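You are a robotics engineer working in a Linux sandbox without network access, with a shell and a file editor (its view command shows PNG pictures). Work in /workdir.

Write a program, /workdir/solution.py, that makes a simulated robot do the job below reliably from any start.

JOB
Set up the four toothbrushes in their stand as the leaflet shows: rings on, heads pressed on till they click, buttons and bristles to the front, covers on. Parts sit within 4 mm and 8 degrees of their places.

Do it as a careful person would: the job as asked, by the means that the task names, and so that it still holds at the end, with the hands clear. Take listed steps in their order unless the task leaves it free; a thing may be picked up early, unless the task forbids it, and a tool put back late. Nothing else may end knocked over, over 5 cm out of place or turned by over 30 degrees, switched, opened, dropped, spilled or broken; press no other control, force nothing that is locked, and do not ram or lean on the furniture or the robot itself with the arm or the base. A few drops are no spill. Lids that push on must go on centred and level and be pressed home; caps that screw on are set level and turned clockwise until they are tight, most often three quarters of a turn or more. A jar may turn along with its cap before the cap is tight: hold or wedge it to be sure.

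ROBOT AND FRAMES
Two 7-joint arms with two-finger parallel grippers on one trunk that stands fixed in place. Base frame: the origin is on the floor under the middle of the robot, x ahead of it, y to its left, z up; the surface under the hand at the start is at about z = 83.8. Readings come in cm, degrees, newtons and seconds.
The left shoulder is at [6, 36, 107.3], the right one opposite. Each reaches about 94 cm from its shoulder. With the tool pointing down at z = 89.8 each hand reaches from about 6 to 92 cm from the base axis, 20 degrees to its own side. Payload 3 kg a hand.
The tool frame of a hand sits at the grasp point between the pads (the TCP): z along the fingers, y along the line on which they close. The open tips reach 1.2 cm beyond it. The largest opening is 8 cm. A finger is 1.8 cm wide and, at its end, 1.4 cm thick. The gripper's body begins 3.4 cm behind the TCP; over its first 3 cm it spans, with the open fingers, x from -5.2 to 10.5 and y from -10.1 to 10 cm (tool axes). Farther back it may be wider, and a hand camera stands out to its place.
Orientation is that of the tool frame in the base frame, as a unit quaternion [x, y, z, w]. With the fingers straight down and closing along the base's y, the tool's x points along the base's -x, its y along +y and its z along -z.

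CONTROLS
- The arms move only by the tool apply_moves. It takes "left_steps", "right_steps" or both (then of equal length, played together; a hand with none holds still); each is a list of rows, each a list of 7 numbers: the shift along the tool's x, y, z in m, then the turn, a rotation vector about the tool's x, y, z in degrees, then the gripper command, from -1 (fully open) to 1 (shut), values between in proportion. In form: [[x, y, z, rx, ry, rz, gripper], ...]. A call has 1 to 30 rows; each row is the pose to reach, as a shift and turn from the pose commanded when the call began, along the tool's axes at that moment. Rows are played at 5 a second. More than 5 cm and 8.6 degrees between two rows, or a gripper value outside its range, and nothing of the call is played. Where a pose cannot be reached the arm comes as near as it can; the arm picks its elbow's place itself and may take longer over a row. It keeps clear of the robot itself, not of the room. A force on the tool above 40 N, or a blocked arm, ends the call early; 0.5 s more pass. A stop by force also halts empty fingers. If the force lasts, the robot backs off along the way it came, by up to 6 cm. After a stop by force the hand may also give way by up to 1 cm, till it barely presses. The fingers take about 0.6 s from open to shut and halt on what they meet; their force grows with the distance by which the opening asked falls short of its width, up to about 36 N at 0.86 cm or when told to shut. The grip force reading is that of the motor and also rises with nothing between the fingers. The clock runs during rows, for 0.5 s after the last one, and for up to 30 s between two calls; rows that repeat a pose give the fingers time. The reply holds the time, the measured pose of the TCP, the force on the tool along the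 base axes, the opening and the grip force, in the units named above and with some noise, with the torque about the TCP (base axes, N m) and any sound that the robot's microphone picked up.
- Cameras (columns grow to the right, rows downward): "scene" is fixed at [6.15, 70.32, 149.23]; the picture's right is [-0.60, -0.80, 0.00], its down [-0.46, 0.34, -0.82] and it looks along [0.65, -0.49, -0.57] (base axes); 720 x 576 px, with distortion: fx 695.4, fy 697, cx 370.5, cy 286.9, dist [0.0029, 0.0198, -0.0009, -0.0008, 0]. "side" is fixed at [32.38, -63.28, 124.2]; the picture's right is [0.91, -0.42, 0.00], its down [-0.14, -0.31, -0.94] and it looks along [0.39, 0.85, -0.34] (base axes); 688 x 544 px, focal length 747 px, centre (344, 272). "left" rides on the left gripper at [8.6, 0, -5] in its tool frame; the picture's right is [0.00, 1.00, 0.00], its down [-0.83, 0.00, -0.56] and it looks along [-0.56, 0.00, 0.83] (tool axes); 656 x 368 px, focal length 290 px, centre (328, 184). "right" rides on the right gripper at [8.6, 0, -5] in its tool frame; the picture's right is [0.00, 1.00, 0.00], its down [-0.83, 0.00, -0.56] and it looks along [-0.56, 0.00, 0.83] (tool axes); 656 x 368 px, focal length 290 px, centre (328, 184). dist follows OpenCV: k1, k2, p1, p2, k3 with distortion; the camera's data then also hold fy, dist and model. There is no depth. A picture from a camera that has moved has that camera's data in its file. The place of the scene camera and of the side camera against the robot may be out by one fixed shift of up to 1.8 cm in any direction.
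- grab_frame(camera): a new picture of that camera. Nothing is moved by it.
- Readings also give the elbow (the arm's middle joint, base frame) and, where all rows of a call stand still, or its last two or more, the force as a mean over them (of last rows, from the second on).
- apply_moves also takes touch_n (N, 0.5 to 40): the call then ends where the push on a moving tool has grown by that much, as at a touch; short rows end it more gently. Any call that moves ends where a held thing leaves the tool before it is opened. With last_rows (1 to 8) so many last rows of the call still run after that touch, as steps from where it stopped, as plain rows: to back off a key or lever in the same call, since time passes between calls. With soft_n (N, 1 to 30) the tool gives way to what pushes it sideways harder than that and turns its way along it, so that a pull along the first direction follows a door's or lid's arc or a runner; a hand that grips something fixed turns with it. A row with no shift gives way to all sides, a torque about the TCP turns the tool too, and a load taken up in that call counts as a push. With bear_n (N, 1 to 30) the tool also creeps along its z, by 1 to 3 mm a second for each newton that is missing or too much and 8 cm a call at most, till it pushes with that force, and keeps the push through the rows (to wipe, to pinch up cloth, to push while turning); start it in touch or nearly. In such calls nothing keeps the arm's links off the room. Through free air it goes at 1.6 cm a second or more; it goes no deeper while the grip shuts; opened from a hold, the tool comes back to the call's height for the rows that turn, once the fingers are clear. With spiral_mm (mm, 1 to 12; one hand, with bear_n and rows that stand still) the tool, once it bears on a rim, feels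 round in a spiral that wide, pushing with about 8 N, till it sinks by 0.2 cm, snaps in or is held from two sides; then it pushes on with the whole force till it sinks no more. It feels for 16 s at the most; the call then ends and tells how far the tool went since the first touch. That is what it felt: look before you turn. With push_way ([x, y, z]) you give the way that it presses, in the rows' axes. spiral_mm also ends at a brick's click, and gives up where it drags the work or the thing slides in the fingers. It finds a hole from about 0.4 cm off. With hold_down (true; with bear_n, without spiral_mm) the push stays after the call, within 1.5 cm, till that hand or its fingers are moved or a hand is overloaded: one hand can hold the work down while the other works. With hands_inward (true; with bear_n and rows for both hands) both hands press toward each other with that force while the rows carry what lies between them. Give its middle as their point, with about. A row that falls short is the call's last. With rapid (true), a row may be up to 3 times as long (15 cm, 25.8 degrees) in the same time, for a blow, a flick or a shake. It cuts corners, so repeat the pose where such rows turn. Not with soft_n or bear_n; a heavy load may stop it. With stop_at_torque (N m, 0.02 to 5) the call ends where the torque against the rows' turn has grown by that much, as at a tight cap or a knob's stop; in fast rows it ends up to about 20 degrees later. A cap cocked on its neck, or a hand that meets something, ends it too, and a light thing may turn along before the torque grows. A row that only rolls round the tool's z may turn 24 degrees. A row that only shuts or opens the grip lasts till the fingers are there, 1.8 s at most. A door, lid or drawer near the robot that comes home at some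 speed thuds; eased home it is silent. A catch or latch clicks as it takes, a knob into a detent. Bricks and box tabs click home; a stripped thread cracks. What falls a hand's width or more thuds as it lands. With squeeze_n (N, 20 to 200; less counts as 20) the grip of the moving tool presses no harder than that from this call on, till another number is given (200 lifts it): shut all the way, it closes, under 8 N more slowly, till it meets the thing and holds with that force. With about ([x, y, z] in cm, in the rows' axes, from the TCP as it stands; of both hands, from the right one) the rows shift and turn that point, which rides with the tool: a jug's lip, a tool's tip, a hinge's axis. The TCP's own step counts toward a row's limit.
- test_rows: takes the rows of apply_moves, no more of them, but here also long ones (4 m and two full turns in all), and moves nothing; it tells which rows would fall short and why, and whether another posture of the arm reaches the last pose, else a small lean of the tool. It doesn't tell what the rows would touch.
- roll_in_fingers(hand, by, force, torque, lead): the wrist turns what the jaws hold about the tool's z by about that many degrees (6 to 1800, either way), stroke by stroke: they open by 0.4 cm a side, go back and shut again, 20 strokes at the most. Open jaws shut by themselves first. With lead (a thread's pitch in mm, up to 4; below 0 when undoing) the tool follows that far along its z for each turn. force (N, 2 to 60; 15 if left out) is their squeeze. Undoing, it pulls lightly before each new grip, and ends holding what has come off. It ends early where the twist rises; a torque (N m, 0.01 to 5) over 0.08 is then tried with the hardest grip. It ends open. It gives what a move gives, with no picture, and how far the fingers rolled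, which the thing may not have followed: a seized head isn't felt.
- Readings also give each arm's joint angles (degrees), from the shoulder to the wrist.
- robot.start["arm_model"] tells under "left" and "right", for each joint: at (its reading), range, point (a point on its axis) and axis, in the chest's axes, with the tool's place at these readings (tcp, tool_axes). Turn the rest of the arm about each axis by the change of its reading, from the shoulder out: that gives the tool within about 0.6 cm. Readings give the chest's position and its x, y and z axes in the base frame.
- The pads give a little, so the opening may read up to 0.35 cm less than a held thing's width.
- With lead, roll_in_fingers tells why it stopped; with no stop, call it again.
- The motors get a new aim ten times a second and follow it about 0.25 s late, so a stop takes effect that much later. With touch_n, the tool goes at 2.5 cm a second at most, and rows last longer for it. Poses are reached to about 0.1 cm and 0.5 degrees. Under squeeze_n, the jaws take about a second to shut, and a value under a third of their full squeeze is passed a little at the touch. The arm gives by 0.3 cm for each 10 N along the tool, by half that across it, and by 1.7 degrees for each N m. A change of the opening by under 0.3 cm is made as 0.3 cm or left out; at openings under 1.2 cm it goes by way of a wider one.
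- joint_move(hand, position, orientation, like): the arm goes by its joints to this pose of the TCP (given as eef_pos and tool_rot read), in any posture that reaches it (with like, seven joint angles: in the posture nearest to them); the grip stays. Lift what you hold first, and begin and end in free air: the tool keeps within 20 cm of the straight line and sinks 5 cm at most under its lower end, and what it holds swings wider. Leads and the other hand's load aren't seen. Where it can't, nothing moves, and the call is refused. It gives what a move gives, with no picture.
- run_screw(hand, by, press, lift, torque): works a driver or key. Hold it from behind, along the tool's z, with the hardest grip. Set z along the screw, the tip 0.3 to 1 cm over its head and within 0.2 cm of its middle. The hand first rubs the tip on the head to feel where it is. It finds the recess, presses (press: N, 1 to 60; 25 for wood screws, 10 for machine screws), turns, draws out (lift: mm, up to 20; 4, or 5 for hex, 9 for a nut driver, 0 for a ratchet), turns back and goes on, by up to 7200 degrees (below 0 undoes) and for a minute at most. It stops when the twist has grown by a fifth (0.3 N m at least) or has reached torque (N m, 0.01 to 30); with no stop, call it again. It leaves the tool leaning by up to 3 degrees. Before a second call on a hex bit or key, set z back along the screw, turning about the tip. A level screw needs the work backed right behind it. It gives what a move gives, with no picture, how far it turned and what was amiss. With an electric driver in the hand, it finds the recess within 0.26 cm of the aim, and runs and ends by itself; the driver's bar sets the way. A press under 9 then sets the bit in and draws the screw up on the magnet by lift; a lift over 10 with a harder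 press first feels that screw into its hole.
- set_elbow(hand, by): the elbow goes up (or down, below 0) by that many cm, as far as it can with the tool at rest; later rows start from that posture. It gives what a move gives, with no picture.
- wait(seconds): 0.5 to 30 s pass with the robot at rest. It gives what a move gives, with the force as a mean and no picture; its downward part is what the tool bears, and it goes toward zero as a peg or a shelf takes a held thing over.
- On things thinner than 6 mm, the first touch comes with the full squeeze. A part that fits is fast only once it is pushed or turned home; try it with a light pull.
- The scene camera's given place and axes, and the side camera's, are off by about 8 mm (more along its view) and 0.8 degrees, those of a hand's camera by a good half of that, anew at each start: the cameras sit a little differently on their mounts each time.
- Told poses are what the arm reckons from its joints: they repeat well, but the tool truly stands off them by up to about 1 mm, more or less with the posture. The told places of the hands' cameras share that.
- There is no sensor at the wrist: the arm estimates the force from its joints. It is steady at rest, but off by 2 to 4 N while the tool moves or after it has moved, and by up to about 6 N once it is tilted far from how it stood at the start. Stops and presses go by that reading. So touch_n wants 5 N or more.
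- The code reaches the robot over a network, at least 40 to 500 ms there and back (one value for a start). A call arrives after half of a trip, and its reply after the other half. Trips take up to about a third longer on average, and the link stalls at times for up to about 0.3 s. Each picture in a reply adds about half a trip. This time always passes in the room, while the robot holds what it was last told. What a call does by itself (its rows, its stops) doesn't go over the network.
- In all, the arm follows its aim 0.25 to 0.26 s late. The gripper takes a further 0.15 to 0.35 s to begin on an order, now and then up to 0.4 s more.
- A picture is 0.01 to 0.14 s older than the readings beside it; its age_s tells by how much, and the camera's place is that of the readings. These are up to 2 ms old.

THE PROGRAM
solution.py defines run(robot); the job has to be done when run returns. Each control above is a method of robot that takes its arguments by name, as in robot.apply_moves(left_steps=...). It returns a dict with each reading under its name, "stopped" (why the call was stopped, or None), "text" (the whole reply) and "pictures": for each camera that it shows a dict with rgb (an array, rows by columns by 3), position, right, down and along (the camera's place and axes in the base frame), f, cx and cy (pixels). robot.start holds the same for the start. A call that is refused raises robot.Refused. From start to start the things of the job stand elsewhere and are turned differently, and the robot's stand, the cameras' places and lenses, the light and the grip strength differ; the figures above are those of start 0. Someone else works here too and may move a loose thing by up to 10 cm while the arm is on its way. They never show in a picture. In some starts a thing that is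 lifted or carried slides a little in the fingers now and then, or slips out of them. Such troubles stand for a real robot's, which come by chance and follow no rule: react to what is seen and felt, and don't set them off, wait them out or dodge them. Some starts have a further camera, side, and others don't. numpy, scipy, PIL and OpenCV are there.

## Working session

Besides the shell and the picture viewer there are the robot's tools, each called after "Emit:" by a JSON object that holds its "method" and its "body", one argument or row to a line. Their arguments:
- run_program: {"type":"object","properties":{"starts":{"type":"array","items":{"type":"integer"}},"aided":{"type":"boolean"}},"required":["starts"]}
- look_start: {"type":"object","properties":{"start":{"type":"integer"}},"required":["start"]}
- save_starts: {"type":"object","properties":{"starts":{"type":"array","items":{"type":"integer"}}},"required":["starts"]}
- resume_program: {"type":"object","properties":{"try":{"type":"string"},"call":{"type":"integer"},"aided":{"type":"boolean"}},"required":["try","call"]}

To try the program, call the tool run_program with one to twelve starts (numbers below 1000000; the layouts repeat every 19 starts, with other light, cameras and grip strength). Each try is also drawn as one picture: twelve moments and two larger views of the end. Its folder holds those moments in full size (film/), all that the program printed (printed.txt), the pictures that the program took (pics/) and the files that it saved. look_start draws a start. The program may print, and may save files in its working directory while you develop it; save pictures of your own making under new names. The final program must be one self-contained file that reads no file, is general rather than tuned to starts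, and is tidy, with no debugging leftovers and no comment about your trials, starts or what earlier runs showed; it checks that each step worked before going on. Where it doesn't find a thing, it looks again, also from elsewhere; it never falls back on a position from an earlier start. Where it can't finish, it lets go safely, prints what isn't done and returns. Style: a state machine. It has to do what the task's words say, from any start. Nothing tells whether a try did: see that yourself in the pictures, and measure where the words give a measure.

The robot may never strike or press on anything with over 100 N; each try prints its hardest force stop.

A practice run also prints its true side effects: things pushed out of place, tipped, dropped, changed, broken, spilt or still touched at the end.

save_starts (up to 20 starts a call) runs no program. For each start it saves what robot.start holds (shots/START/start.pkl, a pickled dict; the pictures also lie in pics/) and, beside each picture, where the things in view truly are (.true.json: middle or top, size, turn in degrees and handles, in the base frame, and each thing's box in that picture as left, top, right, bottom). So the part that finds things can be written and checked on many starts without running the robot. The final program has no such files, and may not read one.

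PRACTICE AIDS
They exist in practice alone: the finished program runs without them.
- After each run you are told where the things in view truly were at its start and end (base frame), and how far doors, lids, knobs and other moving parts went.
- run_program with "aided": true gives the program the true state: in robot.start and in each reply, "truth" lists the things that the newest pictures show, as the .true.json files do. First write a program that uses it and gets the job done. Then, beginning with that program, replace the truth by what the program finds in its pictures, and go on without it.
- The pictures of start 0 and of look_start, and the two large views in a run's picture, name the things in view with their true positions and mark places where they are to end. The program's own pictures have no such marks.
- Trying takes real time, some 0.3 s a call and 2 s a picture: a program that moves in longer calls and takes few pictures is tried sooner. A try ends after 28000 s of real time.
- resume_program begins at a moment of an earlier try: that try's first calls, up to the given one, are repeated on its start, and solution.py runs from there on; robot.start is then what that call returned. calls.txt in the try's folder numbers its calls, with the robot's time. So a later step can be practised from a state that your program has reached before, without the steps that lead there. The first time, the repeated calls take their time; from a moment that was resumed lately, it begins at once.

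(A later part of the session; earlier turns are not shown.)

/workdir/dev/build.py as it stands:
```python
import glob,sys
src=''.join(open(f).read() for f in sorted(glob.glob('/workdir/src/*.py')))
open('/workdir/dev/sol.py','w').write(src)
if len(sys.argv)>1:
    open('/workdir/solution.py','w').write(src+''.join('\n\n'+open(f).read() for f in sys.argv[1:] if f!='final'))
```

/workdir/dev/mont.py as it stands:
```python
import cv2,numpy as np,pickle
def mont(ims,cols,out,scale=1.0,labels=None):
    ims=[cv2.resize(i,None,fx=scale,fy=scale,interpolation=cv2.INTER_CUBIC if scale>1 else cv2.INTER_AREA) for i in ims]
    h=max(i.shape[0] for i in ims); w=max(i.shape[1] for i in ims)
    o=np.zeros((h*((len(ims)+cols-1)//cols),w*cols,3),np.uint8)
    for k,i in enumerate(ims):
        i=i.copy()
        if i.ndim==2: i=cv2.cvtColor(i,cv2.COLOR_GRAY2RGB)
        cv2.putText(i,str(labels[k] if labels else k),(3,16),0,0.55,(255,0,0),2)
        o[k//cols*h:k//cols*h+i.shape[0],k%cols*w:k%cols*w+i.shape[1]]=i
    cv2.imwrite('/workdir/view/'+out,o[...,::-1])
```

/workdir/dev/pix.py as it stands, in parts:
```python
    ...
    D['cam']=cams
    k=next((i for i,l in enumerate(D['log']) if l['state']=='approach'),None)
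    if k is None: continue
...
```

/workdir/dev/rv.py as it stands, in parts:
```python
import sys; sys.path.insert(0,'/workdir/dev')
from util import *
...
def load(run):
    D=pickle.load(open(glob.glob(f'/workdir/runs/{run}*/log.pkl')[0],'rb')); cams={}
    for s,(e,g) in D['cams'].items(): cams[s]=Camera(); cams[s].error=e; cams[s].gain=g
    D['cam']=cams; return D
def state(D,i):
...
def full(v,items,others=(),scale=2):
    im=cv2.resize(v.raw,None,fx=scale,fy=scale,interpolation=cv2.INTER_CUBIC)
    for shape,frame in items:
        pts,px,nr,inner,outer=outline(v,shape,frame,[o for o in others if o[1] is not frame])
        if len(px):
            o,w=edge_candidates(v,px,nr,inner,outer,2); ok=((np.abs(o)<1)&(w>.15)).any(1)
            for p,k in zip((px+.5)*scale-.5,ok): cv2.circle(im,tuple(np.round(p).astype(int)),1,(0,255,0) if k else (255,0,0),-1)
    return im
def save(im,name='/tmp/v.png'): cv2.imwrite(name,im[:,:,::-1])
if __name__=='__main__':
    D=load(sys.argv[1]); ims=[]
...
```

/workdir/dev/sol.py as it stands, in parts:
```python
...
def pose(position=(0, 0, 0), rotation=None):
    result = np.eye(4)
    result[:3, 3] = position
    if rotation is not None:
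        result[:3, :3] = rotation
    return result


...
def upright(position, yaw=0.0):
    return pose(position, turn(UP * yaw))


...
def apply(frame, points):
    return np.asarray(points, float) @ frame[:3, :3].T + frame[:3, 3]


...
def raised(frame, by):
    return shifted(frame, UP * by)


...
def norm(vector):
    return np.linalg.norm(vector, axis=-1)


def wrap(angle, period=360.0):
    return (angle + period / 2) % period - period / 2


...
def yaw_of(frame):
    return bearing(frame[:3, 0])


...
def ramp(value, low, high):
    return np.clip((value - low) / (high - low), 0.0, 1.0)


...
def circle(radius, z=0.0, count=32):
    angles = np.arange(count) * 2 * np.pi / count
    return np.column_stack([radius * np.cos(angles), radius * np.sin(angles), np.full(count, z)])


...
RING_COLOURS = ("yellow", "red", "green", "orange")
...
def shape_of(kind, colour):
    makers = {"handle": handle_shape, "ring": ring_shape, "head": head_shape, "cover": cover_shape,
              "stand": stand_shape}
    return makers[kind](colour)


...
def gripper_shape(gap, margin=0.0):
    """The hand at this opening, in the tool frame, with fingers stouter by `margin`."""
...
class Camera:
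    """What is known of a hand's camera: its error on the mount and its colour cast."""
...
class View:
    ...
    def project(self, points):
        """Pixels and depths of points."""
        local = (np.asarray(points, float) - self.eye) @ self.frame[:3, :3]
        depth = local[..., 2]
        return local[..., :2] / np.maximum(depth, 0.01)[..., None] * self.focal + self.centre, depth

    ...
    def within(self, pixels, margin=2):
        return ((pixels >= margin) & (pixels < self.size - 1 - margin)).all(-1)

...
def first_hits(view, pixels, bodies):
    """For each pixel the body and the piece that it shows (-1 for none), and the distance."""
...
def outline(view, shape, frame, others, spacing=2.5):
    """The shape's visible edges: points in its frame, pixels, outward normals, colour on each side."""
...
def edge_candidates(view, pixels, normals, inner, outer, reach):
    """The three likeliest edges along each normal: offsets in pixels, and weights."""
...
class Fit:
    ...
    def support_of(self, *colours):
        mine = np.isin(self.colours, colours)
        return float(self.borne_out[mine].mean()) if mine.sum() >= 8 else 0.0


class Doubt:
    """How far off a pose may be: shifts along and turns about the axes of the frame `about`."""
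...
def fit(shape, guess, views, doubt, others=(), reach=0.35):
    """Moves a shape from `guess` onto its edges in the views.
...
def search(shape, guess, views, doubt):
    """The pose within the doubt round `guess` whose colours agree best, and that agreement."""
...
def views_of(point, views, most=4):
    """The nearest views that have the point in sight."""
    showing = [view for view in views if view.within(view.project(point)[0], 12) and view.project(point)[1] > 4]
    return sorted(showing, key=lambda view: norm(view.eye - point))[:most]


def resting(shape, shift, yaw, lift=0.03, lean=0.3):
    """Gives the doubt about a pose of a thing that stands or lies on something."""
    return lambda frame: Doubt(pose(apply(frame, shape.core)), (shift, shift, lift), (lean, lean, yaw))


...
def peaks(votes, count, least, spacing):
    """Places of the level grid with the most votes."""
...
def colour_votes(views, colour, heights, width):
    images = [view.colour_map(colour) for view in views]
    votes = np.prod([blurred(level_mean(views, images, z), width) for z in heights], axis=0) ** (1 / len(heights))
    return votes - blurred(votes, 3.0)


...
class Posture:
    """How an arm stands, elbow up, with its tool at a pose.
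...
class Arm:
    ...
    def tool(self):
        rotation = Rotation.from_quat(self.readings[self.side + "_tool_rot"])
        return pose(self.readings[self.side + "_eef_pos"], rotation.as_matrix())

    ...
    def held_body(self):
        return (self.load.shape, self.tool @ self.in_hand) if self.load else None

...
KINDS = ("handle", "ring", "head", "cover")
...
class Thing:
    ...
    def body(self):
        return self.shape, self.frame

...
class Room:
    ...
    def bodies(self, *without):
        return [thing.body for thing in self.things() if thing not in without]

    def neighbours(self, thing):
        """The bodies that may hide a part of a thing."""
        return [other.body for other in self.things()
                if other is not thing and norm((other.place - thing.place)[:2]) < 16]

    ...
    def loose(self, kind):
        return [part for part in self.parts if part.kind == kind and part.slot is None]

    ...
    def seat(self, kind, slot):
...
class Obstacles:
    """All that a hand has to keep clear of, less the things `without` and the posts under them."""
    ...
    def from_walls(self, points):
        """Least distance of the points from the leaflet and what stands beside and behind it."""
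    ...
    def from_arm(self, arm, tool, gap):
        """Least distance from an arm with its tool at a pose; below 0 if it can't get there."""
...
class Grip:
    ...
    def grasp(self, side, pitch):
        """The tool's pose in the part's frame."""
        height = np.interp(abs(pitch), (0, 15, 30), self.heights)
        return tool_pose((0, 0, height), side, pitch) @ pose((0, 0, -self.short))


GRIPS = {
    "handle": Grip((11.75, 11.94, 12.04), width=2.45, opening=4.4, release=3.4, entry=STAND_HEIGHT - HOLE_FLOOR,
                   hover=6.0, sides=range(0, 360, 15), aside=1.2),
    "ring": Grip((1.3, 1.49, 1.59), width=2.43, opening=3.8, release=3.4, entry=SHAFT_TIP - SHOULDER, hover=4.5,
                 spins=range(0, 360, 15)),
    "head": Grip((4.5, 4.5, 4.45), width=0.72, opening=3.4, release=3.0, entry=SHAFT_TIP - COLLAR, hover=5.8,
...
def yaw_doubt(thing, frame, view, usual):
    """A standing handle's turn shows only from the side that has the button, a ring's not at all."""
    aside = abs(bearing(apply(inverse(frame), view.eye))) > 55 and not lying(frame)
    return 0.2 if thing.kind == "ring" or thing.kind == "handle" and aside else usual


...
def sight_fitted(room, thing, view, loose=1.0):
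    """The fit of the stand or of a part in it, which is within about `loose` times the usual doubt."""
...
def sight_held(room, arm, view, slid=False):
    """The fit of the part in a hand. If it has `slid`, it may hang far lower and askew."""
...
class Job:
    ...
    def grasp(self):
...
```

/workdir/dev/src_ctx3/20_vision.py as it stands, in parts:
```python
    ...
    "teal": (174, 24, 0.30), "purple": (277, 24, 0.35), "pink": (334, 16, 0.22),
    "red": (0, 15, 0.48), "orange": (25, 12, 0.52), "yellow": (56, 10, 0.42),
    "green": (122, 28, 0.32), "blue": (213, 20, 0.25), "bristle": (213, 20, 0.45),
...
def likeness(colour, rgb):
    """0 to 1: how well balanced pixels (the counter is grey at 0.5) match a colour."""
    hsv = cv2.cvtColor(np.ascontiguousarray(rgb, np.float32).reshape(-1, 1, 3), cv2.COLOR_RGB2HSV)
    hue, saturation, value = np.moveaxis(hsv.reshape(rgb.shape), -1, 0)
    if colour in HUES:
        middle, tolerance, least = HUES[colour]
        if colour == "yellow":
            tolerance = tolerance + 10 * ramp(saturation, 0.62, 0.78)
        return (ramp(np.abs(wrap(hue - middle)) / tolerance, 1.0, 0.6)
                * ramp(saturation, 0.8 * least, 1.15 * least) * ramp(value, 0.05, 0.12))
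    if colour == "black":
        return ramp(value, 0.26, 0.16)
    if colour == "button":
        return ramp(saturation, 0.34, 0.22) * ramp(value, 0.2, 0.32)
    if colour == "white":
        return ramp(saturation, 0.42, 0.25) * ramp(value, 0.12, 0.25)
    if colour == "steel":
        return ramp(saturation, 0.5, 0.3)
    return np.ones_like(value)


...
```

View /tmp/v.png

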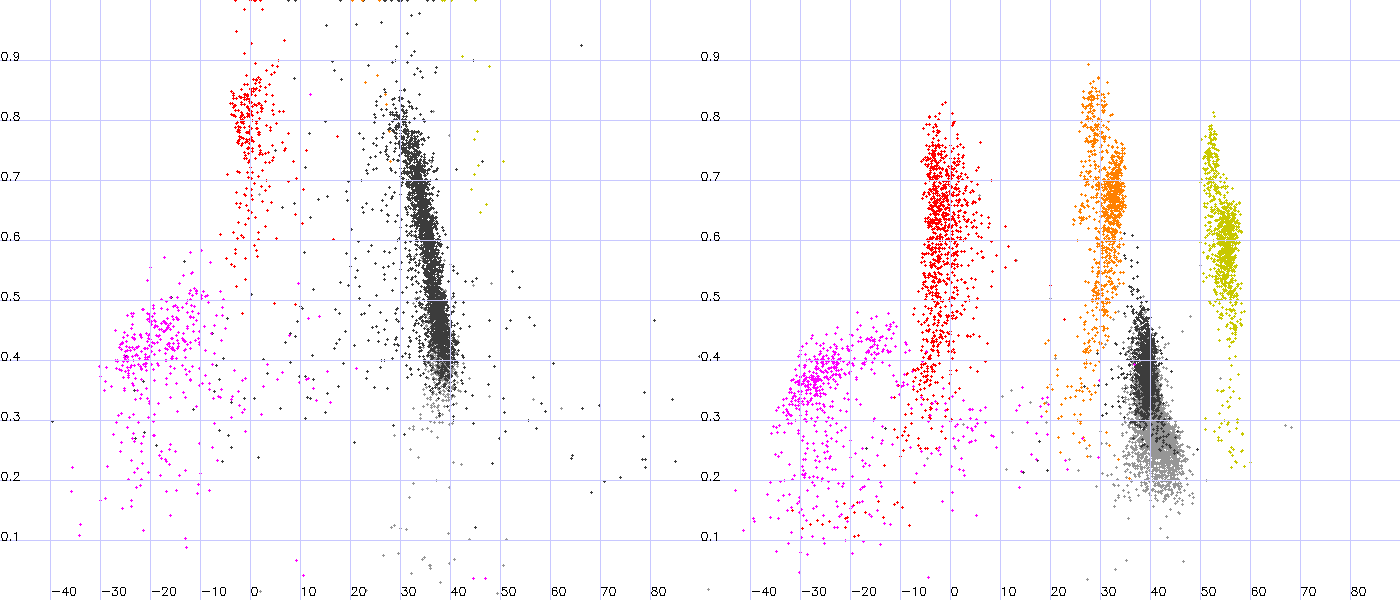

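```bash
cd /workdir && export OMP_NUM_THREADS=1 && cat dev/util.py && cat > dev/reg.py <<'E'
"""re-run the close sightings of logged runs: reg.py KINDS run-globs"""
import sys; sys.path.insert(0,'/workdir/dev')
from rv import *
def runs(globs):
    for g in globs:
        for f in sorted(glob.glob(f'/workdir/runs/{g}*/log.pkl')):
            D=pickle.load(open(f,'rb')); D['cam']={}
            for s,(e,gn) in D['cams'].items(): c=D['cam'][s]=Camera(); c.error=e; c.gain=gn
            yield f.split('/')[-2],D
def terr(l,th,frame):
    c=[t for t in l['truth'] if th.kind in t['name'] and (th.kind not in('handle','ring') or th.colour in t['name'])]
    mid=apply(frame,[0,0,th.shape.middle[2]]); c=[t for t in c if norm(mid-t['centre'])<2]
    return (mid-c[0]['centre'], wrap(yaw_of(frame)-c[0]['yaw']+90,{'cover':90,'ring':1e-3}.get(th.kind,360))) if c else (np.full(3,np.nan),np.nan)
if __name__=='__main__':
    kinds=sys.argv[1].split(','); S={}
    for name,D in runs(sys.argv[2:]):
        for i,l in enumerate(D['log']):
            if l['state'] not in('approach','align','verify'): continue
            R,a,v=state(D,i)
            if l['state']=='align':
                th=a.load
                if th.kind not in kinds: continue
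                f=sight_held(R,a,v)
            else:
                th=min([p for p in R.parts if (p.slot is None)==(l['state']=='approach')],key=lambda p:norm(apply(p.frame,(0,0,GRIPS[p.kind].heights[0]+GRIPS[p.kind].hover))-v.tool[:3,3]))
                if th.kind not in kinds: continue
                f=sight_fitted(R,th,v) if l['state']=='verify' else fit(th.shape,th.frame,[v],resting(th.shape,.5,yaw_doubt(th,th.frame,v,8))(th.frame),R.neighbours(th),reach=.5)
            e,y=terr(l,th,f.frame); S.setdefault((str(th),l['state']),[]).append((min(f.support,f.support_of(th.colour)) if l['state']!='align' else f.support,norm(e[:2]),y,name[1:]+':'+str(i)))
    for k in sorted(S):
        a=np.array([r[:3] for r in S[k]]); w=sorted(S[k])[:3]
        print(k,len(a),'sup med %.2f'%np.median(a[:,0]),'xy med %.2f max %.2f'%(np.nanmedian(a[:,1]),np.nanmax(a[:,1])),'yaw rms %.1f'%np.sqrt(np.nanmean(a[:,2]**2)),' '.join('%.2f@%s'%(r[0],r[3].replace('start','')) for r in w))
E
python3 dev/build.py; python3 dev/reg.py ring 015 016 020 2>&1 | grep -v Warn
```

```text
import sys,pickle,glob,time; sys.path.insert(0,'/workdir/dev')
import sol
from sol import *
from mont import mont
np.set_printoptions(precision=3,suppress=True,linewidth=170)
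def toolof(l,h): return pose(l[h+'_eef_pos'],Rotation.from_quat(l[h+'_tool_rot']).as_matrix())
def mkview(l,cams): h=l['cam']; return View(l['pictures'][h],cams[h],toolof(l,h),l[h+'_finger_gap'])
def tframe(t): return upright([t['centre'][0],t['centre'][1],t['foot_top_z'][0]],t['yaw']-90)
def tshape(t):
    n=t['name']; c=n.split()[0]
    return shape_of(n.split()[-1],{'head':'bristle','stand':'white'}.get(n.split()[-1],c))
def draw(view,items,scale=4,pad=14,others=(),size=None):
    P=[];ok=[]
    for shape,frame in items:
        pts,px,nr,inner,outer=outline(view,shape,frame,others)
        if len(px):
            o,w=edge_candidates(view,px,nr,inner,outer,2); P.append(px); ok.append(((np.abs(o)<1)&(w>.15)).any(1))
    if not P: return np.zeros((50,50,3),np.uint8)
    P=np.vstack(P); ok=np.concatenate(ok)
    a=np.maximum(P.min(0).astype(int)-pad,0); b=np.minimum(P.max(0).astype(int)+pad,view.size)
    if size: scale=size/max(b-a)
    im=cv2.resize(view.raw[a[1]:b[1],a[0]:b[0]],None,fx=scale,fy=scale,interpolation=cv2.INTER_CUBIC)
    for p,k in zip((P-a+.5)*scale-.5,ok): cv2.circle(im,tuple(np.round(p).astype(int)),1,(0,255,0) if k else (255,0,0),-1)
    return im
('green ring', 'align') 18 sup med 0.92 xy med 0.17 max 0.31 yaw rms 0.0 0.61@20_2:45 0.66@16_18:28 0.76@16_11:34
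('green ring', 'approach') 16 sup med 0.86 xy med 0.12 max 0.22 yaw rms 0.0 0.62@16_10:25 0.79@20_13:30 0.79@20_2:44
('green ring', 'verify') 11 sup med 0.97 xy med 0.16 max 0.25 yaw rms 0.0 0.81@16_11:35 0.84@20_18:44 0.92@16_7:41
('orange ring', 'align') 13 sup med 0.87 xy med 0.17 max 0.29 yaw rms 0.0 0.70@20_2:25 0.75@16_18:25 0.76@16_7:37
('orange ring', 'approach') 14 sup med 0.70 xy med 0.13 max 0.20 yaw rms 0.0 0.58@20_13:24 0.59@16_11:30 0.65@16_8:24
('orange ring', 'verify') 12 sup med 0.97 xy med 0.12 max 0.23 yaw rms 0.0 0.91@20_2:26 0.94@16_7:38 0.95@16_4:26
('red ring', 'align') 14 sup med 0.97 xy med 0.16 max 0.26 yaw rms 0.0 0.79@20_18:46 0.87@16_11:25 0.88@15_1:32
('red ring', 'approach') 15 sup med 1.00 xy med 0.10 max 0.27 yaw rms 0.0 0.54@16_10:31 0.87@20_2:27 0.98@16_4:30
('red ring', 'verify') 9 sup med 0.94 xy med 0.14 max 0.24 yaw rms 0.0 0.90@20_18:47 0.92@15_0:30 0.92@15_1:33
('yellow ring', 'align') 14 sup med 0.91 xy med 0.15 max 0.26 yaw rms 0.0 0.63@15_0:32 0.78@16_11:28 0.79@16_4:34
('yellow ring', 'approach') 15 sup med 1.00 xy med 0.12 max 0.24 yaw rms 0.0 0.90@16_7:45 0.93@16_11:27 0.94@20_2:47
('yellow ring', 'verify') 9 sup med 0.98 xy med 0.12 max 0.24 yaw rms 0.0 0.94@16_11:29 0.95@16_8:35 0.95@16_7:47
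```

```bash
cd /workdir && export OMP_NUM_THREADS=1 && python3 - <<'E'
import re
p='src/20_vision.py'; s=open(p).read()
s=s.replace('"red": (0, 15, 0.48), "orange": (25, 12, 0.52)','"red": (0, 15, 0.48), "orange": (22, 12, 0.52)')
s=s.replace('''        if colour == "yellow":
            tolerance''','''        if colour == "orange":
            middle = middle + 8 * ramp(value, 0.35, 0.55) * ramp(saturation, 0.35, 0.65)
        if colour in RING_COLOURS:  # glare makes their tops pale
            least = least * (1 - 0.45 * ramp(value, 0.52, 0.64))
        if colour == "yellow":
            tolerance''')
open(p,'w').write(s)
E
python3 dev/build.py; python3 dev/reg.py ring 015 016 020 2>&1 | grep -v Warn; python3 /tmp/rg.py | grep -v view
```

```text
('green ring', 'align') 18 sup med 0.92 xy med 0.17 max 0.31 yaw rms 0.0 0.61@20_2:45 0.66@16_18:28 0.76@16_11:34
('green ring', 'approach') 16 sup med 0.86 xy med 0.12 max 0.22 yaw rms 0.0 0.62@16_10:25 0.79@20_13:30 0.79@20_2:44
('green ring', 'verify') 11 sup med 0.97 xy med 0.16 max 0.25 yaw rms 0.0 0.81@16_11:35 0.84@20_18:44 0.92@16_7:41
('orange ring', 'align') 13 sup med 0.95 xy med 0.17 max 0.33 yaw rms 0.0 0.72@20_2:25 0.75@16_18:25 0.75@15_1:26
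('orange ring', 'approach') 14 sup med 0.88 xy med 0.13 max 0.19 yaw rms 0.0 0.71@16_4:24 0.74@16_7:36 0.75@16_11:30
('orange ring', 'verify') 12 sup med 0.97 xy med 0.12 max 0.23 yaw rms 0.0 0.92@20_2:26 0.95@16_4:26 0.95@16_8:26
('red ring', 'align') 14 sup med 0.97 xy med 0.16 max 0.26 yaw rms 0.0 0.79@20_18:46 0.87@16_11:25 0.88@15_1:32
('red ring', 'approach') 15 sup med 1.00 xy med 0.10 max 0.27 yaw rms 0.0 0.54@16_10:31 0.87@20_2:27 0.98@16_4:30
('red ring', 'verify') 9 sup med 0.94 xy med 0.14 max 0.24 yaw rms 0.0 0.90@20_18:47 0.92@15_0:30 0.92@15_1:33
('yellow ring', 'align') 14 sup med 0.91 xy med 0.15 max 0.26 yaw rms 0.0 0.63@15_0:32 0.78@16_11:28 0.79@16_4:34
('yellow ring', 'approach') 15 sup med 1.00 xy med 0.12 max 0.24 yaw rms 0.0 0.90@16_7:45 0.93@16_11:27 0.94@20_2:47
('yellow ring', 'verify') 9 sup med 0.98 xy med 0.12 max 0.24 yaw rms 0.0 0.94@16_11:29 0.95@16_8:35 0.95@16_7:47
orange peaks [array([62.75, 29.5 ]), array([71.  , 36.25]), array([71.5, 24. ]), array([72.  , 29.25]), array([71.  , 38.25]), array([70.75, 42.75])] 0.34283727
   [62.74  29.513 84.603] 0.97 0.66
red peaks [array([63.25, 23.25]), array([71.25,  7.5 ]), array([72.75, 23.75]), array([63.5 , 21.25]), array([84.75,  8.  ]), array([65.25, 23.  ])] 0.21974637
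   [63.34  22.906 84.629] 0.74 0.35
   [71.25  7.5  83.8 ] 0.0 0.0
   [72.75 23.75 84.6 ] 0.0 0.0
   [63.5  21.25 84.6 ] 0.0 0.0
   [84.75  8.   83.8 ] 0.0 0.0
```

```bash
cd /workdir && export OMP_NUM_THREADS=1 && grep -n "" runs/020_start18/dev.txt | cut -c1-210 | sed -n '/head at/,/cover at/p' | grep -v "handle s\|stand s" | head -70
```

```text
72:== call 181 t=444 cpu=58 head at [ 84.51 -17.53  84.6 ] -> 0 [73.76  7.15 83.8 ] right side 0 pitch 20 cost 12.6
73:    sight_loose #51 head d [ 0.05  0.09 -0.03] -4 err [ 0.06 -0.05 -0.04] -1 lean 0.3/0
74:      play t=465.7 {'touch_n': 6} n=17 at [ 84.6  -17.49  89.02] left [ 0.04 -0.03 -0.03] F [ 0.4 -0.7  1.6] gap 3.38 heard '' 
75:    sight_held #52 head s 0.70/115 d [ 0.01 -0.04 -0.06] [ 0.14  0.16 -1.01] err [ 0.01 -0.11 -0.05] -0 lean 0.2/0
76:  put_down
77:      play t=483.6 {'touch_n': 5} n=7 at [73.75  7.26 88.27] left [0.01 0.06 0.46] F [ 0.8 -0.2  0.5] gap 0.72 heard '' row 6 (right hand): TOUCH
78:== call 196 t=487 cpu=79 head at [ 84.41 -31.26  84.61] -> 1 [70.55 -7.22 83.8 ] right side 22 pitch 10 cost 13.0
79:    sight_loose #53 head d [-0.16  0.02  0.  ] -15 
80:    sight_loose #54 head d [-0.   -0.05 -0.03] -5 
81:      play t=520.3 {'touch_n': 6} n=17 at [ 84.28 -31.2   89.1 ] left [0.06 0.05 0.02] F [ 0.2  0.2 -0.3] gap 3.42 heard '' 
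82:    sight_held #55 head s 0.47/120 d [-0.1  -0.14 -0.13] [-0.92  0.32 -0.05] 
83:  put_down
84:      play t=537.9 {'touch_n': 5} n=7 at [70.59 -7.13 88.33] left [-0.04  0.03  0.38] F [0.9 1.4 0.6] gap 0.72 heard '' row 7 (right hand): TOUCH
85:== call 211 t=541 cpu=81 head at [ 84.46 -10.95  84.59] -> 2  right side 22 pitch 30 cost 5.3
86:    sight_loose #56 head d [-0.04 -0.3  -0.05] 1 err [ 0.01 -0.16 -0.07] 1 lean 0.2/0
87:      play t=550.8 {'touch_n': 6} n=17 at [ 84.42 -11.21  89.01] left [0.01 0.06 0.02] F [0.3 0.6 0.2] gap 3.42 heard '' 
88:    sight_held #57 head s 0.73/127 d [ 0.05 -0.03 -0.02] [-0.03  0.04  0.59] err [ 0.05 -0.14 -0.12] 3 lean 0.1/0
90:      play t=566.6 {'touch_n': 7} n=9 at [ 83.55   3.47 102.53] left [-0.02  0.03  0.56] F [-0.1  1.8  1.5] gap 0.68 heard '' row 9 (right hand): TOUCH
91:      play t=570.4 {'touch_n': 30} n=16 at [ 83.54   3.49 101.91] left [-0.03  0.05  1.74] F [-1.2  0.  20.5] gap 0.68 heard 'snap' 
92:      play t=574.6 {} n=4 at [ 83.7    3.45 106.  ] left [ 0.13  0.01 -1.77] F [-1.5  0.5  1.2] gap 2.96 heard '' 
93:    sight_fitted #58 head s 0.87/179 own 0.92 b 0.00 d [ 0.09  0.03 -0.13] -2 err [ 0.22 -0.06 -0.14] 1 lean 0.1/1
94:== call 227 t=576 cpu=83 head at [ 84.55 -24.13  84.62] -> 3  right side 22 pitch 30 cost 4.1
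95:    sight_loose #59 head d [-0.31 -0.31 -0.04] 1 err [-0.08 -0.13 -0.03] -1 lean 0.2/0
96:      play t=588.3 {'touch_n': 6} n=17 at [ 84.24 -24.46  89.01] left [ 0.02 -0.03 -0.02] F [0.4 0.1 0.2] gap 3.38 heard '' 
97:    sight_held #60 head s 0.71/131 d [ 0.03 -0.03 -0.07] [0.33 0.26 0.58] err [ 0.11 -0.17 -0.14] 1 lean 0.5/0
99:      play t=606.1 {'touch_n': 7} n=9 at [ 84.15  -1.61 102.51] left [0.01 0.   0.56] F [-1.5 -0.9  1.2] gap 0.68 heard '' row 9 (right hand): TOUCH
100:      play t=610.0 {'touch_n': 30} n=16 at [ 84.18  -1.58 101.95] left [0.04 0.03 1.8 ] F [-0.7 -1.6 22.1] gap 0.68 heard 'snap' 
101:      play t=614.1 {} n=4 at [ 84.16  -1.66 106.02] left [ 0.02 -0.05 -1.73] F [ 0.3 -0.1  0. ] gap 2.96 heard '' 
102:    sight_fitted #61 head s 0.87/166 own 0.96 b 0.00 d [ 0.16  0.04 -0.1 ] 0 err [ 0.15 -0.13 -0.1 ] 1 lean 0.2/1
103:== call 244 t=615 cpu=84 head at [70.55 -7.22 83.8 ] -> 1  left side -22 pitch 30 cost 3.3
104:    sight_loose #62 head None
105:  !! approach Setback('the head is no longer where it was')
106:  recover
107:  survey
108:    take_stock #74 missing [] st[83.3  5.8 83.8]188 he[73.8  7.1 83.8]208 he[70.5 -7.2 83.8]256 co[ 75.2 -24.4  84.6]90 co[ 75.3 -17.8  84.6]88 co[ 75.4 -11.2  84.6]89 co[ 74.  -29.4  84.6]353
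109:  inspect
115:    sight_fitted #75 orange ring s 0.96/24 own 0.96 b 0.00 d [ 0.26 -0.04  0.02] 0 err [-0.14 -0.13 -0.02] 0 lean 0.0/0
116:    sight_fitted #75 green ring s 0.96/23 own 0.96 b 0.00 d [0.14 0.03 0.01] 0 err [-0.07 -0.22 -0.03] -0 lean 0.0/0
117:    sight_fitted #75 red ring s 0.87/37 own 0.87 b 0.00 d [-0.04 -0.01 -0.01] -0 err [-0.06 -0.26 -0.05] -0 lean 0.0/0
118:    sight_fitted #75 yellow ring s 0.97/36 own 0.97 b 0.00 d [-0.01  0.02 -0.  ] 0 err [-0.02 -0.15 -0.04] -0 lean 0.1/0
119:    sight_fitted #75 head s 0.82/92 own 0.96 b 0.00 d [-0.01  0.02 -0.02] -2 err [ 0.13 -0.22 -0.02] -0 lean 0.2/0
120:    sight_fitted #75 head s 0.88/97 own 1.00 b 0.00 d [ 0.02  0.02 -0.02] -2 err [ 0.07 -0.17 -0.02] -0 lean 0.1/1
121:== call 280 t=722 cpu=131 head at [70.49 -7.23 83.77] -> 1  left side -35 pitch 25 cost 4.8
122:    sight_loose #76 head d [0.03 0.11 0.01] 1 
123:      play t=745.4 {'touch_n': 6} n=17 at [70.46 -7.15 88.31] left [-0.05 -0.02  0.06] F [ 1.6 -4.  -0.2] gap 3.42 heard '' 
124:    sight_held #77 head s 0.54/90 d [-0.19  0.    0.1 ] [-0.45  1.06  0.3 ] 
126:      play t=764.3 {'touch_n': 7} n=9 at [ 83.08   8.2  104.31] left [-0.03 -0.06  2.4 ] F [-2.1 -1.4 -1.7] gap 0.68 heard '' row 5 (left hand): TOUCH
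127:  !! fit_head Setback("the head didn't go onto its shaft")
128:  recover
129:  regain
130:    sight_held #78 head s 0.91/85 d [ 0.25 -0.2  -0.2 ] [-0.34 -1.08  1.03] 
131:    sight_held #79 head s 0.92/84 d [ 0.17 -0.07 -0.09] [ 0.   -0.71 -0.7 ] 
133:      play t=770.3 {'touch_n': 7} n=9 at [ 82.85   8.5  103.48] left [0.03 0.01 1.27] F [ 1.1 -1.9 -2.6] gap 0.68 heard '' row 7 (left hand): TOUCH
134:      play t=775.2 {'touch_n': 30} n=21 at [ 82.82   8.54 102.2 ] left [-0.    0.05  1.79] F [-3.2 -1.8 19.3] gap 0.65 heard 'snap' 
135:      play t=778.6 {} n=4 at [ 82.76   8.36 106.32] left [-0.06 -0.13 -1.69] F [-2.  -2.8 -2.7] gap 2.96 heard '' 
136:    sight_fitted #80 head s 0.93/180 own 0.98 b 0.00 d [ 0.02  0.05 -0.02] -10 
137:  twist
138:      play t=785.2 {'touch_n': 6} n=17 at [ 82.85   8.5  102.19] left [-0.02 -0.02 -0.02] F [-2.8 -2.7 -1.8] gap 2.96 heard '' 
139:    sight_fitted #81 head s 0.94/179 own 1.00 b 0.00 d [-0.03 -0.04 -0.01] -3 
140:  survey
141:    take_stock #93 missing [] st[83.3  5.8 83.8]188 he[73.8  7.1 83.8]208 co[ 75.3 -17.8  84.6]88 co[ 75.4 -11.2  84.6]90 co[ 75.2 -24.4  84.6]90 co[ 74.  -29.4  84.6]352
142:  inspect
148:    sight_fitted #94 orange ring s 0.96/24 own 0.96 b 0.00 d [ 0.21 -0.06  0.  ] 0 err [-0.13 -0.1  -0.04] 0 lean 0.0/0
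149:    sight_fitted #94 green ring s 0.96/24 own 0.96 b 0.00 d [ 0.06  0.03 -0.  ] -0 err [-0.13 -0.18 -0.04] 0 lean 0.0/0
150:    sight_fitted #94 red ring s 0.92/30 own 0.92 b 0.00 d [-0.06 -0.15 -0.01] -0 err [-0.06 -0.18 -0.05] 0 lean 0.0/0
151:    sight_fitted #94 yellow ring s 0.97/36 own 0.97 b 0.00 d [-0.   -0.01  0.  ] -0 err [-0.06 -0.14 -0.04] 0 lean 0.0/0
152:    sight_fitted #94 head s 0.81/93 own 0.92 b 0.00 d [-0.07  0.01 -0.02] -1 err [-0.02 -0.16 -0.03] 1 lean 0.2/0
153:    sight_fitted #94 head s 0.83/98 own 1.00 b 0.00 d [-0.05  0.02 -0.02] -2 err [-0.05 -0.12 -0.03] -0 lean 0.1/0
154:    sight_fitted #94 head s 0.85/94 own 1.00 b 0.00 d [-0.17 -0.04 -0.03] 1 
155:== call 341 t=875 cpu=180 head at [73.75  7.14 83.78] -> 0  left side -22 pitch 25 cost 3.1
```

```bash
cd /workdir && export OMP_NUM_THREADS=1 && cat > dev/zv.py <<'E'
"""zoomed logged views round the part worked on: zv.py RUN i..."""
import sys; sys.path.insert(0,'/workdir/dev')
from rv import *
def target(R,a,v,l):
    if a.load: return a.held_body()
    th=min(R.parts,key=lambda p:norm(apply(p.frame,(0,0,GRIPS[p.kind].heights[0]+GRIPS[p.kind].hover))-v.tool[:3,3])); return th.body
def crop(v,body,B,half=55,size=340,edges=True):
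    S=size/(2*half); c=v.project(apply(body[1],body[0].middle))[0].astype(int); c=np.clip(c,half,v.size-half)
    im=cv2.resize(v.raw[c[1]-half:c[1]+half,c[0]-half:c[0]+half],(size,size),interpolation=cv2.INTER_CUBIC)
    if edges:
        pts,px,nr,inner,outer=outline(v,*body,[o for o in B if o[1] is not body[1]])
        if len(px):
            o,w=edge_candidates(v,px,nr,inner,outer,2); ok=((np.abs(o)<1)&(w>.15)).any(1)
            for p,k in zip((px-c+half+.5)*S-.5,ok): cv2.circle(im,tuple(np.round(p).astype(int)),1,(0,255,0) if k else (255,0,0),-1)
    return im
if __name__=='__main__':
    D=load(sys.argv[1]); ims=[]
    for i in map(int,sys.argv[2:]):
        R,a,v=state(D,i); v.load=None; b=target(R,a,v,D['log'][i])
        ims.append(np.vstack([crop(v,b,R.bodies(),edges=e) for e in (False,True)]))
    save(np.hstack(ims))
E
python3 dev/zv.py 020_start18 53 54 55 77; grep take_stock runs/020_start18/dev.txt | head -2 | cut -c1-600
```

```text
    take_stock #11 missing [] st[83.3  5.8 83.8]188 ha[82.1 30.7 84.6]176 ha[82.9 43.9 84.6]177 ha[81.8 24.1 84.5]175 ha[82.5 37.4 84.6]177 ri[73.5 37.8 84.6]12 ri[72.8 24.6 84.6]4 ri[73.9 44.4 84.6]31 ri[73.2 31.2 84.6]16 he[ 84.5 -17.5  84.6]225 he[ 84.6 -24.1  84.6]145 he[ 84.5 -10.9  84.6]180 he[ 84.7 -30.7  84.6]180 co[ 75.5 -24.2  84.6]91 co[ 75.5 -17.6  84.6]90 co[ 75.4 -11.   84.6]91 co[ 74.5 -29.2  84.6]351
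    take_stock #28 missing [] st[83.3  5.8 83.8]188 ha[82.2 30.8 84.6]176 ha[82.9 43.9 84.6]178 ha[81.8 24.1 84.6]175 ri[73.5 37.8 84.6]6 ri[72.8 24.7 84.6]355 ri[73.9 44.4 84.6]349 ri[73.2 31.3 84.6]14 he[ 84.5 -24.1  84.6]148 he[ 84.5 -17.5  84.6]224 he[ 84.5 -11.   84.6]180 he[ 84.4 -31.3  84.6]126 co[ 75.6 -24.2  84.6]91 co[ 75.4 -11.   84.6]91 co[ 75.5 -17.6  84.6]89 co[ 74.5 -29.3  84.6]352
```

View /tmp/v.png

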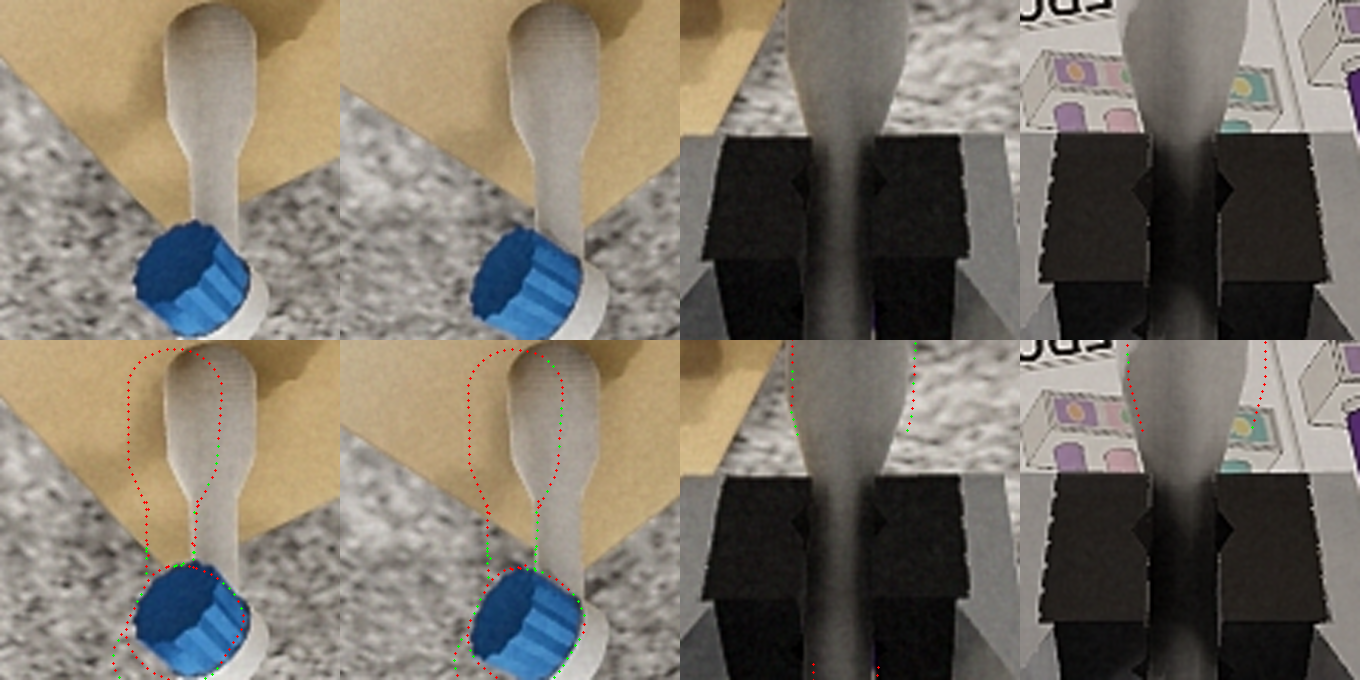

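```bash
cd /workdir && export OMP_NUM_THREADS=1 && (python3 dev/reg.py head,cover 015 016 020 2>&1 | grep -v Warn) & cd /workdir && export OMP_NUM_THREADS=1 && python3 dev/reg.py handle 015 016 020 2>&1 | grep -v Warn; wait; cat > /tmp/hd.py <<'E'
import sys; sys.path.insert(0,'/workdir/dev')
from rv import *
D=load('020_start18'); V=[state(D,i)[2] for i in range(17,29)]; R=state(D,53)[0]
sh=shape_of('head','bristle'); P=peaks(colour_votes(V,'bristle',[84.6+6.2],.4),9,.06,2.0); print(P)
pl=min(P,key=lambda p:norm(p-[84,-30.6])); vs=views_of([*pl,91],V); print([V.index(v) for v in vs])
for yaw in range(0,360,45):
    g=upright([*pl,84.6],yaw)@pose(-sh.core*[1,1,0]); da=resting(sh,.4,15); f,ag=search(sh,g,vs,da(g)); d=da(f)
    F=fit(sh,f,vs,Doubt(d.about,np.minimum(d.sizes[:3],.3),np.minimum(d.sizes[3:],10)),[])
    print(yaw,f[:3,3],round(yaw_of(f)%360),round(ag,2),'->',F.frame[:3,3],round(yaw_of(F.frame)%360),round(F.support,2),F.count,round(F.support_of('white'),2))
E
python3 /tmp/hd.py
```

```text
('black handle', 'align') 18 sup med 0.71 xy med 0.15 max 0.32 yaw rms 0.6 0.56@15_0:13 0.60@16_9:19 0.65@20_18:34
('black handle', 'approach') 18 sup med 0.65 xy med 0.14 max 0.19 yaw rms 0.4 0.53@15_0:12 0.57@16_4:18 0.59@16_9:18
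('black handle', 'verify') 23 sup med 0.69 xy med 0.11 max 0.17 yaw rms 0.8 0.38@16_9:32 0.44@15_0:14 0.48@20_7:56
('pink handle', 'align') 17 sup med 0.77 xy med 0.13 max 0.20 yaw rms 0.7 0.67@16_11:19 0.72@20_2:16 0.73@16_9:16
('pink handle', 'approach') 17 sup med 0.61 xy med 0.13 max 0.24 yaw rms 1.2 0.41@16_9:15 0.49@16_11:18 0.52@16_4:15
('pink handle', 'verify') 20 sup med 0.85 xy med 0.11 max 0.23 yaw rms 0.8 0.62@20_13:17 0.73@15_0:20 0.73@15_1:17
('purple handle', 'align') 17 sup med 0.78 xy med 0.16 max 0.25 yaw rms 0.6 0.72@16_12:13 0.72@16_9:13 0.73@16_2:13
('purple handle', 'approach') 18 sup med 0.64 xy med 0.11 max 0.28 yaw rms 0.7 0.44@16_9:12 0.51@15_9:12 0.54@20_13:12
('purple handle', 'verify') 17 sup med 0.88 xy med 0.15 max 0.22 yaw rms 0.8 0.75@20_13:14 0.76@20_2:14 0.80@16_9:14
('teal handle', 'align') 16 sup med 0.74 xy med 0.16 max 0.26 yaw rms 0.5 0.65@16_4:22 0.66@20_7:83 0.67@20_2:22
('teal handle', 'approach') 18 sup med 0.64 xy med 0.14 max 0.23 yaw rms 0.7 0.42@16_11:15 0.45@15_0:15 0.45@16_5:15
('teal handle', 'verify') 19 sup med 0.84 xy med 0.12 max 0.24 yaw rms 0.8 0.64@16_11:17 0.72@16_4:35 0.74@20_2:49
('cover', 'align') 49 sup med 0.94 xy med 0.15 max 0.34 yaw rms 0.7 0.68@16_3:58 0.70@16_11:59 0.73@16_7:71
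('cover', 'approach') 51 sup med 0.97 xy med 0.13 max 0.30 yaw rms 0.5 0.06@20_18:109 0.80@20_2:165 0.81@20_18:126
('cover', 'verify') 46 sup med 0.91 xy med 0.14 max 0.32 yaw rms 0.6 0.78@16_9:59 0.79@20_13:56 0.83@20_2:164
('head', 'align') 59 sup med 0.83 xy med 0.17 max 0.30 yaw rms 3.7 0.47@20_18:55 0.54@20_18:77 0.64@20_7:151
('head', 'approach') 60 sup med 0.85 xy med 0.18 max 0.31 yaw rms 1.0 0.20@20_18:62 0.47@20_18:53 0.53@20_18:54
('head', 'verify') 51 sup med 0.88 xy med 0.20 max 0.43 yaw rms 1.3 0.78@16_4:44 0.78@16_8:49 0.79@16_4:38
[array([ 84., -11.]), array([ 84.25, -24.  ]), array([ 84.25, -30.75]), array([ 84.25, -18.  ]), array([ 72.75, -19.25]), array([ 72.75, -13.75]), array([ 71.25, -28.75]), array([ 72.25, -24.5 ]), array([72.75, -8.5 ])]
[8, 7, 6, 9]
0 [ 83.457 -30.039  84.63 ] 309 0.85 -> [ 83.595 -30.132  84.627] 304 0.4 212 0.3
45 [ 83.49  -31.38   84.587] 52 0.86 -> [ 83.478 -31.167  84.581] 40 0.39 211 0.32
90 [ 84.067 -31.442  84.598] 98 0.87 -> [ 84.142 -31.373  84.602] 106 0.53 215 0.41
135 [ 84.142 -31.324  84.634] 110 0.88 -> [ 84.163 -31.359  84.634] 109 0.51 216 0.38
180 [ 84.456 -31.219  84.606] 130 0.84 -> [ 84.414 -31.262  84.607] 126 0.54 209 0.42
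225 [ 84.463 -30.195  84.6  ] 235 0.85 -> [ 84.498 -30.229  84.594] 227 0.45 222 0.36
270 [ 83.886 -30.037  84.628] 273 0.85 -> [ 83.806 -30.047  84.636] 277 0.44 214 0.33
315 [ 83.749 -30.045  84.619] 290 0.86 -> [ 83.771 -30.035  84.625] 286 0.42 218 0.31
```

```bash
cd /workdir && export OMP_NUM_THREADS=1 && cat > /tmp/pix2.py <<'E'
import sys; sys.path.insert(0,'/workdir/dev')
from reg import *
out={}
def grain(v):
    g=cv2.GaussianBlur(v.rgb.mean(2),(0,0),0.7); fine=np.abs(g-cv2.GaussianBlur(g,(0,0),1.2))
    return cv2.blur(fine,(3,3))/(g+0.05)
for name,D in runs(['015','016','020']):
    k=next((i for i,l in enumerate(D['log']) if l['state']=='approach'),None)
    if k is None or '18' in name[-2:]: continue
    R0=state(D,k)[0]
    for i,l in enumerate(D['log']):
        if not (i<k or l['state']=='approach'): continue
        R,a,v=state(D,i); R=R0 if i<k else R; B=R.bodies(); G=grain(v); hsv=cv2.cvtColor(v.rgb,cv2.COLOR_RGB2HSV)
        def add(nm,pts,tol=.3):
            px,d=v.project(pts); ok=v.within(px)&(d>4)&(d<35)
            if not ok.any(): return
            px=px[ok]; pts=pts[ok]; b,p,dist=first_hits(v,px,B+[(gripper_shape(v.gap,.3),v.tool)])
            ok=dist>norm(pts-v.eye)-tol; px=px[ok].round().astype(int)
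            out.setdefault((nm,i<k),[]).append(np.column_stack([hsv[px[:,1],px[:,0]],G[px[:,1],px[:,0]],np.full(len(px),int(name.split('start')[1]))]))
        for t in R.loose('head'):
            add('body',apply(t.frame,[[0,0,.6],[0,0,1.2],[0,0,1.8],[0,0,2.4]]),1.8); add('neck',apply(t.frame,[[0,0,3.6],[0,0,4.6]]),1.0); add('tray',apply(t.frame,circle(2.2,0,6)))
        add('counter',D['bare'][::7])
for k in sorted(out):
    a=np.vstack(out[k]); print(k,len(a),*[f'{n} {np.percentile(a[:,j],[5,25,50,75,95])}' for n,j in(('sat',1),('val',2),('grain',3))])
a=np.vstack(out['counter',True]); b=np.vstack(out['body',True])
for s in np.unique(a[:,4]): print(s,np.percentile(a[a[:,4]==s,3],[10,50]),np.percentile(b[b[:,4]==s,3],[50,90]))
E
python3 /tmp/pix2.py; python3 dev/rv.py 020_start2 85 86 91 105
```

```text
('body', False) 414 sat [0.021 0.09  0.167 0.245 0.33 ] val [0.284 0.345 0.391 0.458 0.54 ] grain [0.002 0.003 0.005 0.007 0.011]
('body', True) 1250 sat [0.022 0.053 0.077 0.104 0.167] val [0.395 0.476 0.507 0.538 0.601] grain [0.002 0.004 0.005 0.007 0.011]
('counter', False) 15586 sat [0.004 0.011 0.021 0.044 0.338] val [0.267 0.424 0.503 0.568 0.657] grain [0.004 0.013 0.023 0.036 0.072]
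('counter', True) 21800 sat [0.004 0.011 0.021 0.036 0.17 ] val [0.331 0.44  0.511 0.575 0.665] grain [0.008 0.017 0.026 0.039 0.067]
('neck', False) 206 sat [0.011 0.061 0.119 0.187 0.232] val [0.34  0.378 0.416 0.466 0.563] grain [0.002 0.003 0.004 0.007 0.014]
('neck', True) 682 sat [0.01  0.028 0.049 0.076 0.136] val [0.395 0.486 0.523 0.555 0.616] grain [0.005 0.009 0.013 0.019 0.039]
('tray', False) 533 sat [0.03  0.364 0.418 0.473 0.648] val [0.232 0.434 0.477 0.546 0.614] grain [0.001 0.002 0.004 0.007 0.03 ]
('tray', True) 1215 sat [0.305 0.357 0.387 0.421 0.506] val [0.406 0.493 0.545 0.572 0.628] grain [0.001 0.002 0.004 0.008 0.027]
0.0 [0.009 0.022] [0.004 0.007]
1.0 [0.014 0.032] [0.005 0.009]
2.0 [0.012 0.024] [0.004 0.008]
3.0 [0.01  0.026] [0.005 0.009]
4.0 [0.008 0.019] [0.004 0.006]
5.0 [0.011 0.026] [0.005 0.008]
6.0 [0.014 0.032] [0.005 0.008]
7.0 [0.012 0.027] [0.006 0.012]
8.0 [0.011 0.028] [0.006 0.01 ]
9.0 [0.013 0.032] [0.006 0.011]
10.0 [0.011 0.026] [0.006 0.009]
11.0 [0.014 0.029] [0.006 0.01 ]
12.0 [0.01  0.024] [0.005 0.009]
13.0 [0.009 0.02 ] [0.005 0.009]
```

View /tmp/v.png

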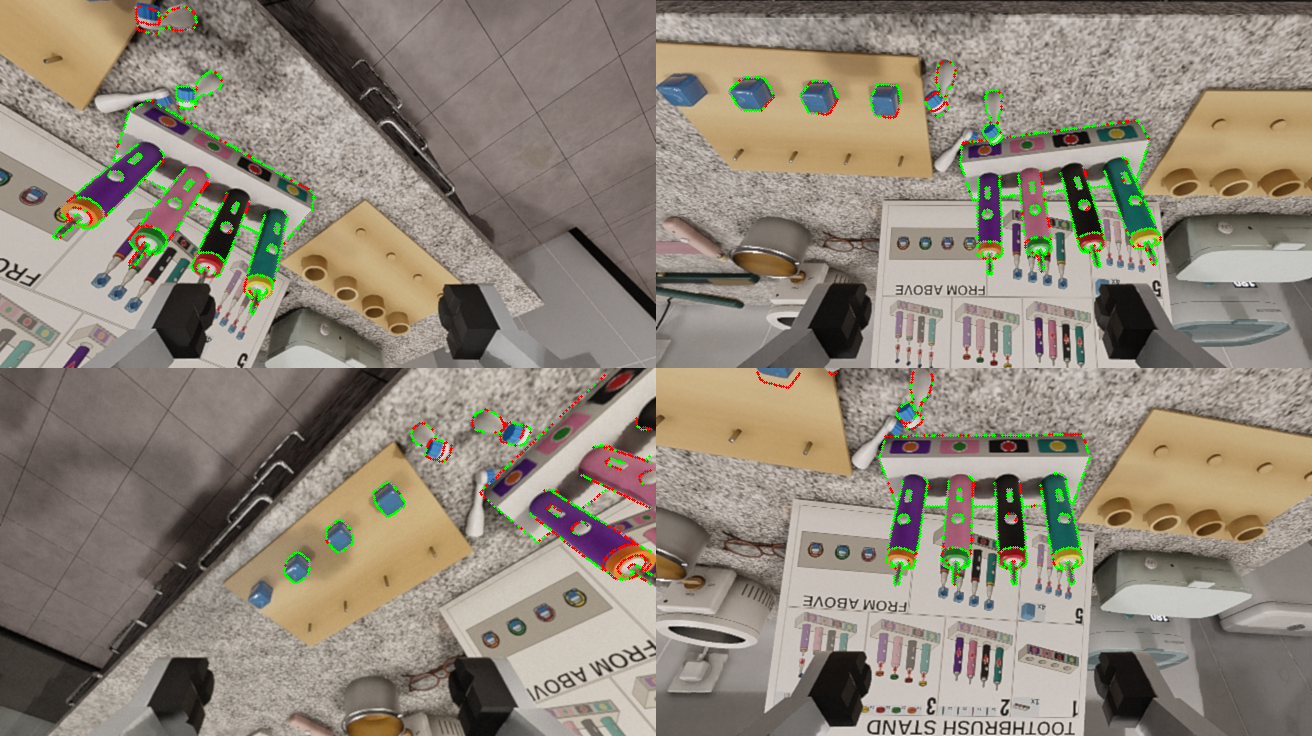

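```bash
cd /workdir && export OMP_NUM_THREADS=1
python3 dev/rv.py 020_start18 13 15; python3 - <<'E'
import sys; sys.path.insert(0,'/workdir/dev')
from rv import *
D=load('020_start18'); print(D['backdrop'], -(D['backdrop'][1]+D['backdrop'][0][2]*83.8)/D['backdrop'][0][0], D['bare'][:,0].min())
R,a,v=state(D,12); p=[p for p in R.parts if p.colour=='purple'][0]; g=GRIPS['handle']; O=Obstacles(R,p)
for side in (180,165,150,135,120):
  for pitch in (25,30,35):
    t=R.seat('handle',3)@g.grasp(side,pitch); t0=p.frame@g.grasp(side,pitch)
    print(side,pitch,round(Posture(a.shoulder,raised(t,g.hover)).stretch,1),round(O.from_arm(a,t,3.4),2),round(O.from_arm(a,t0,4.4),2), round(O.from_walls(apply(t0,gripper_shape(4.4).corners)),2))
E
```

```text
(array([-0.861,  0.022,  0.508]), np.float64(35.65419599099571)) 90.8288098245168 65.70932558404233
180 25 72.3 -1.0 0.7 11.27
180 30 71.0 7.33 0.83 11.16
180 35 69.9 7.22 -1.0 11.05
165 25 71.3 7.63 0.05 10.46
165 30 69.9 7.52 0.06 10.35
165 35 68.6 7.4 0.07 10.24
150 25 70.9 6.93 -0.62 9.69
150 30 69.4 6.83 -0.73 9.59
150 35 68.1 6.72 -0.85 9.5
135 25 71.0 6.28 0.12 9.01
135 30 69.6 6.19 -0.28 8.94
135 35 68.2 6.1 -0.72 8.86
120 25 71.7 5.73 1.07 8.48
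120 30 70.4 5.66 0.61 8.42
120 35 69.2 5.58 0.12 8.37
```

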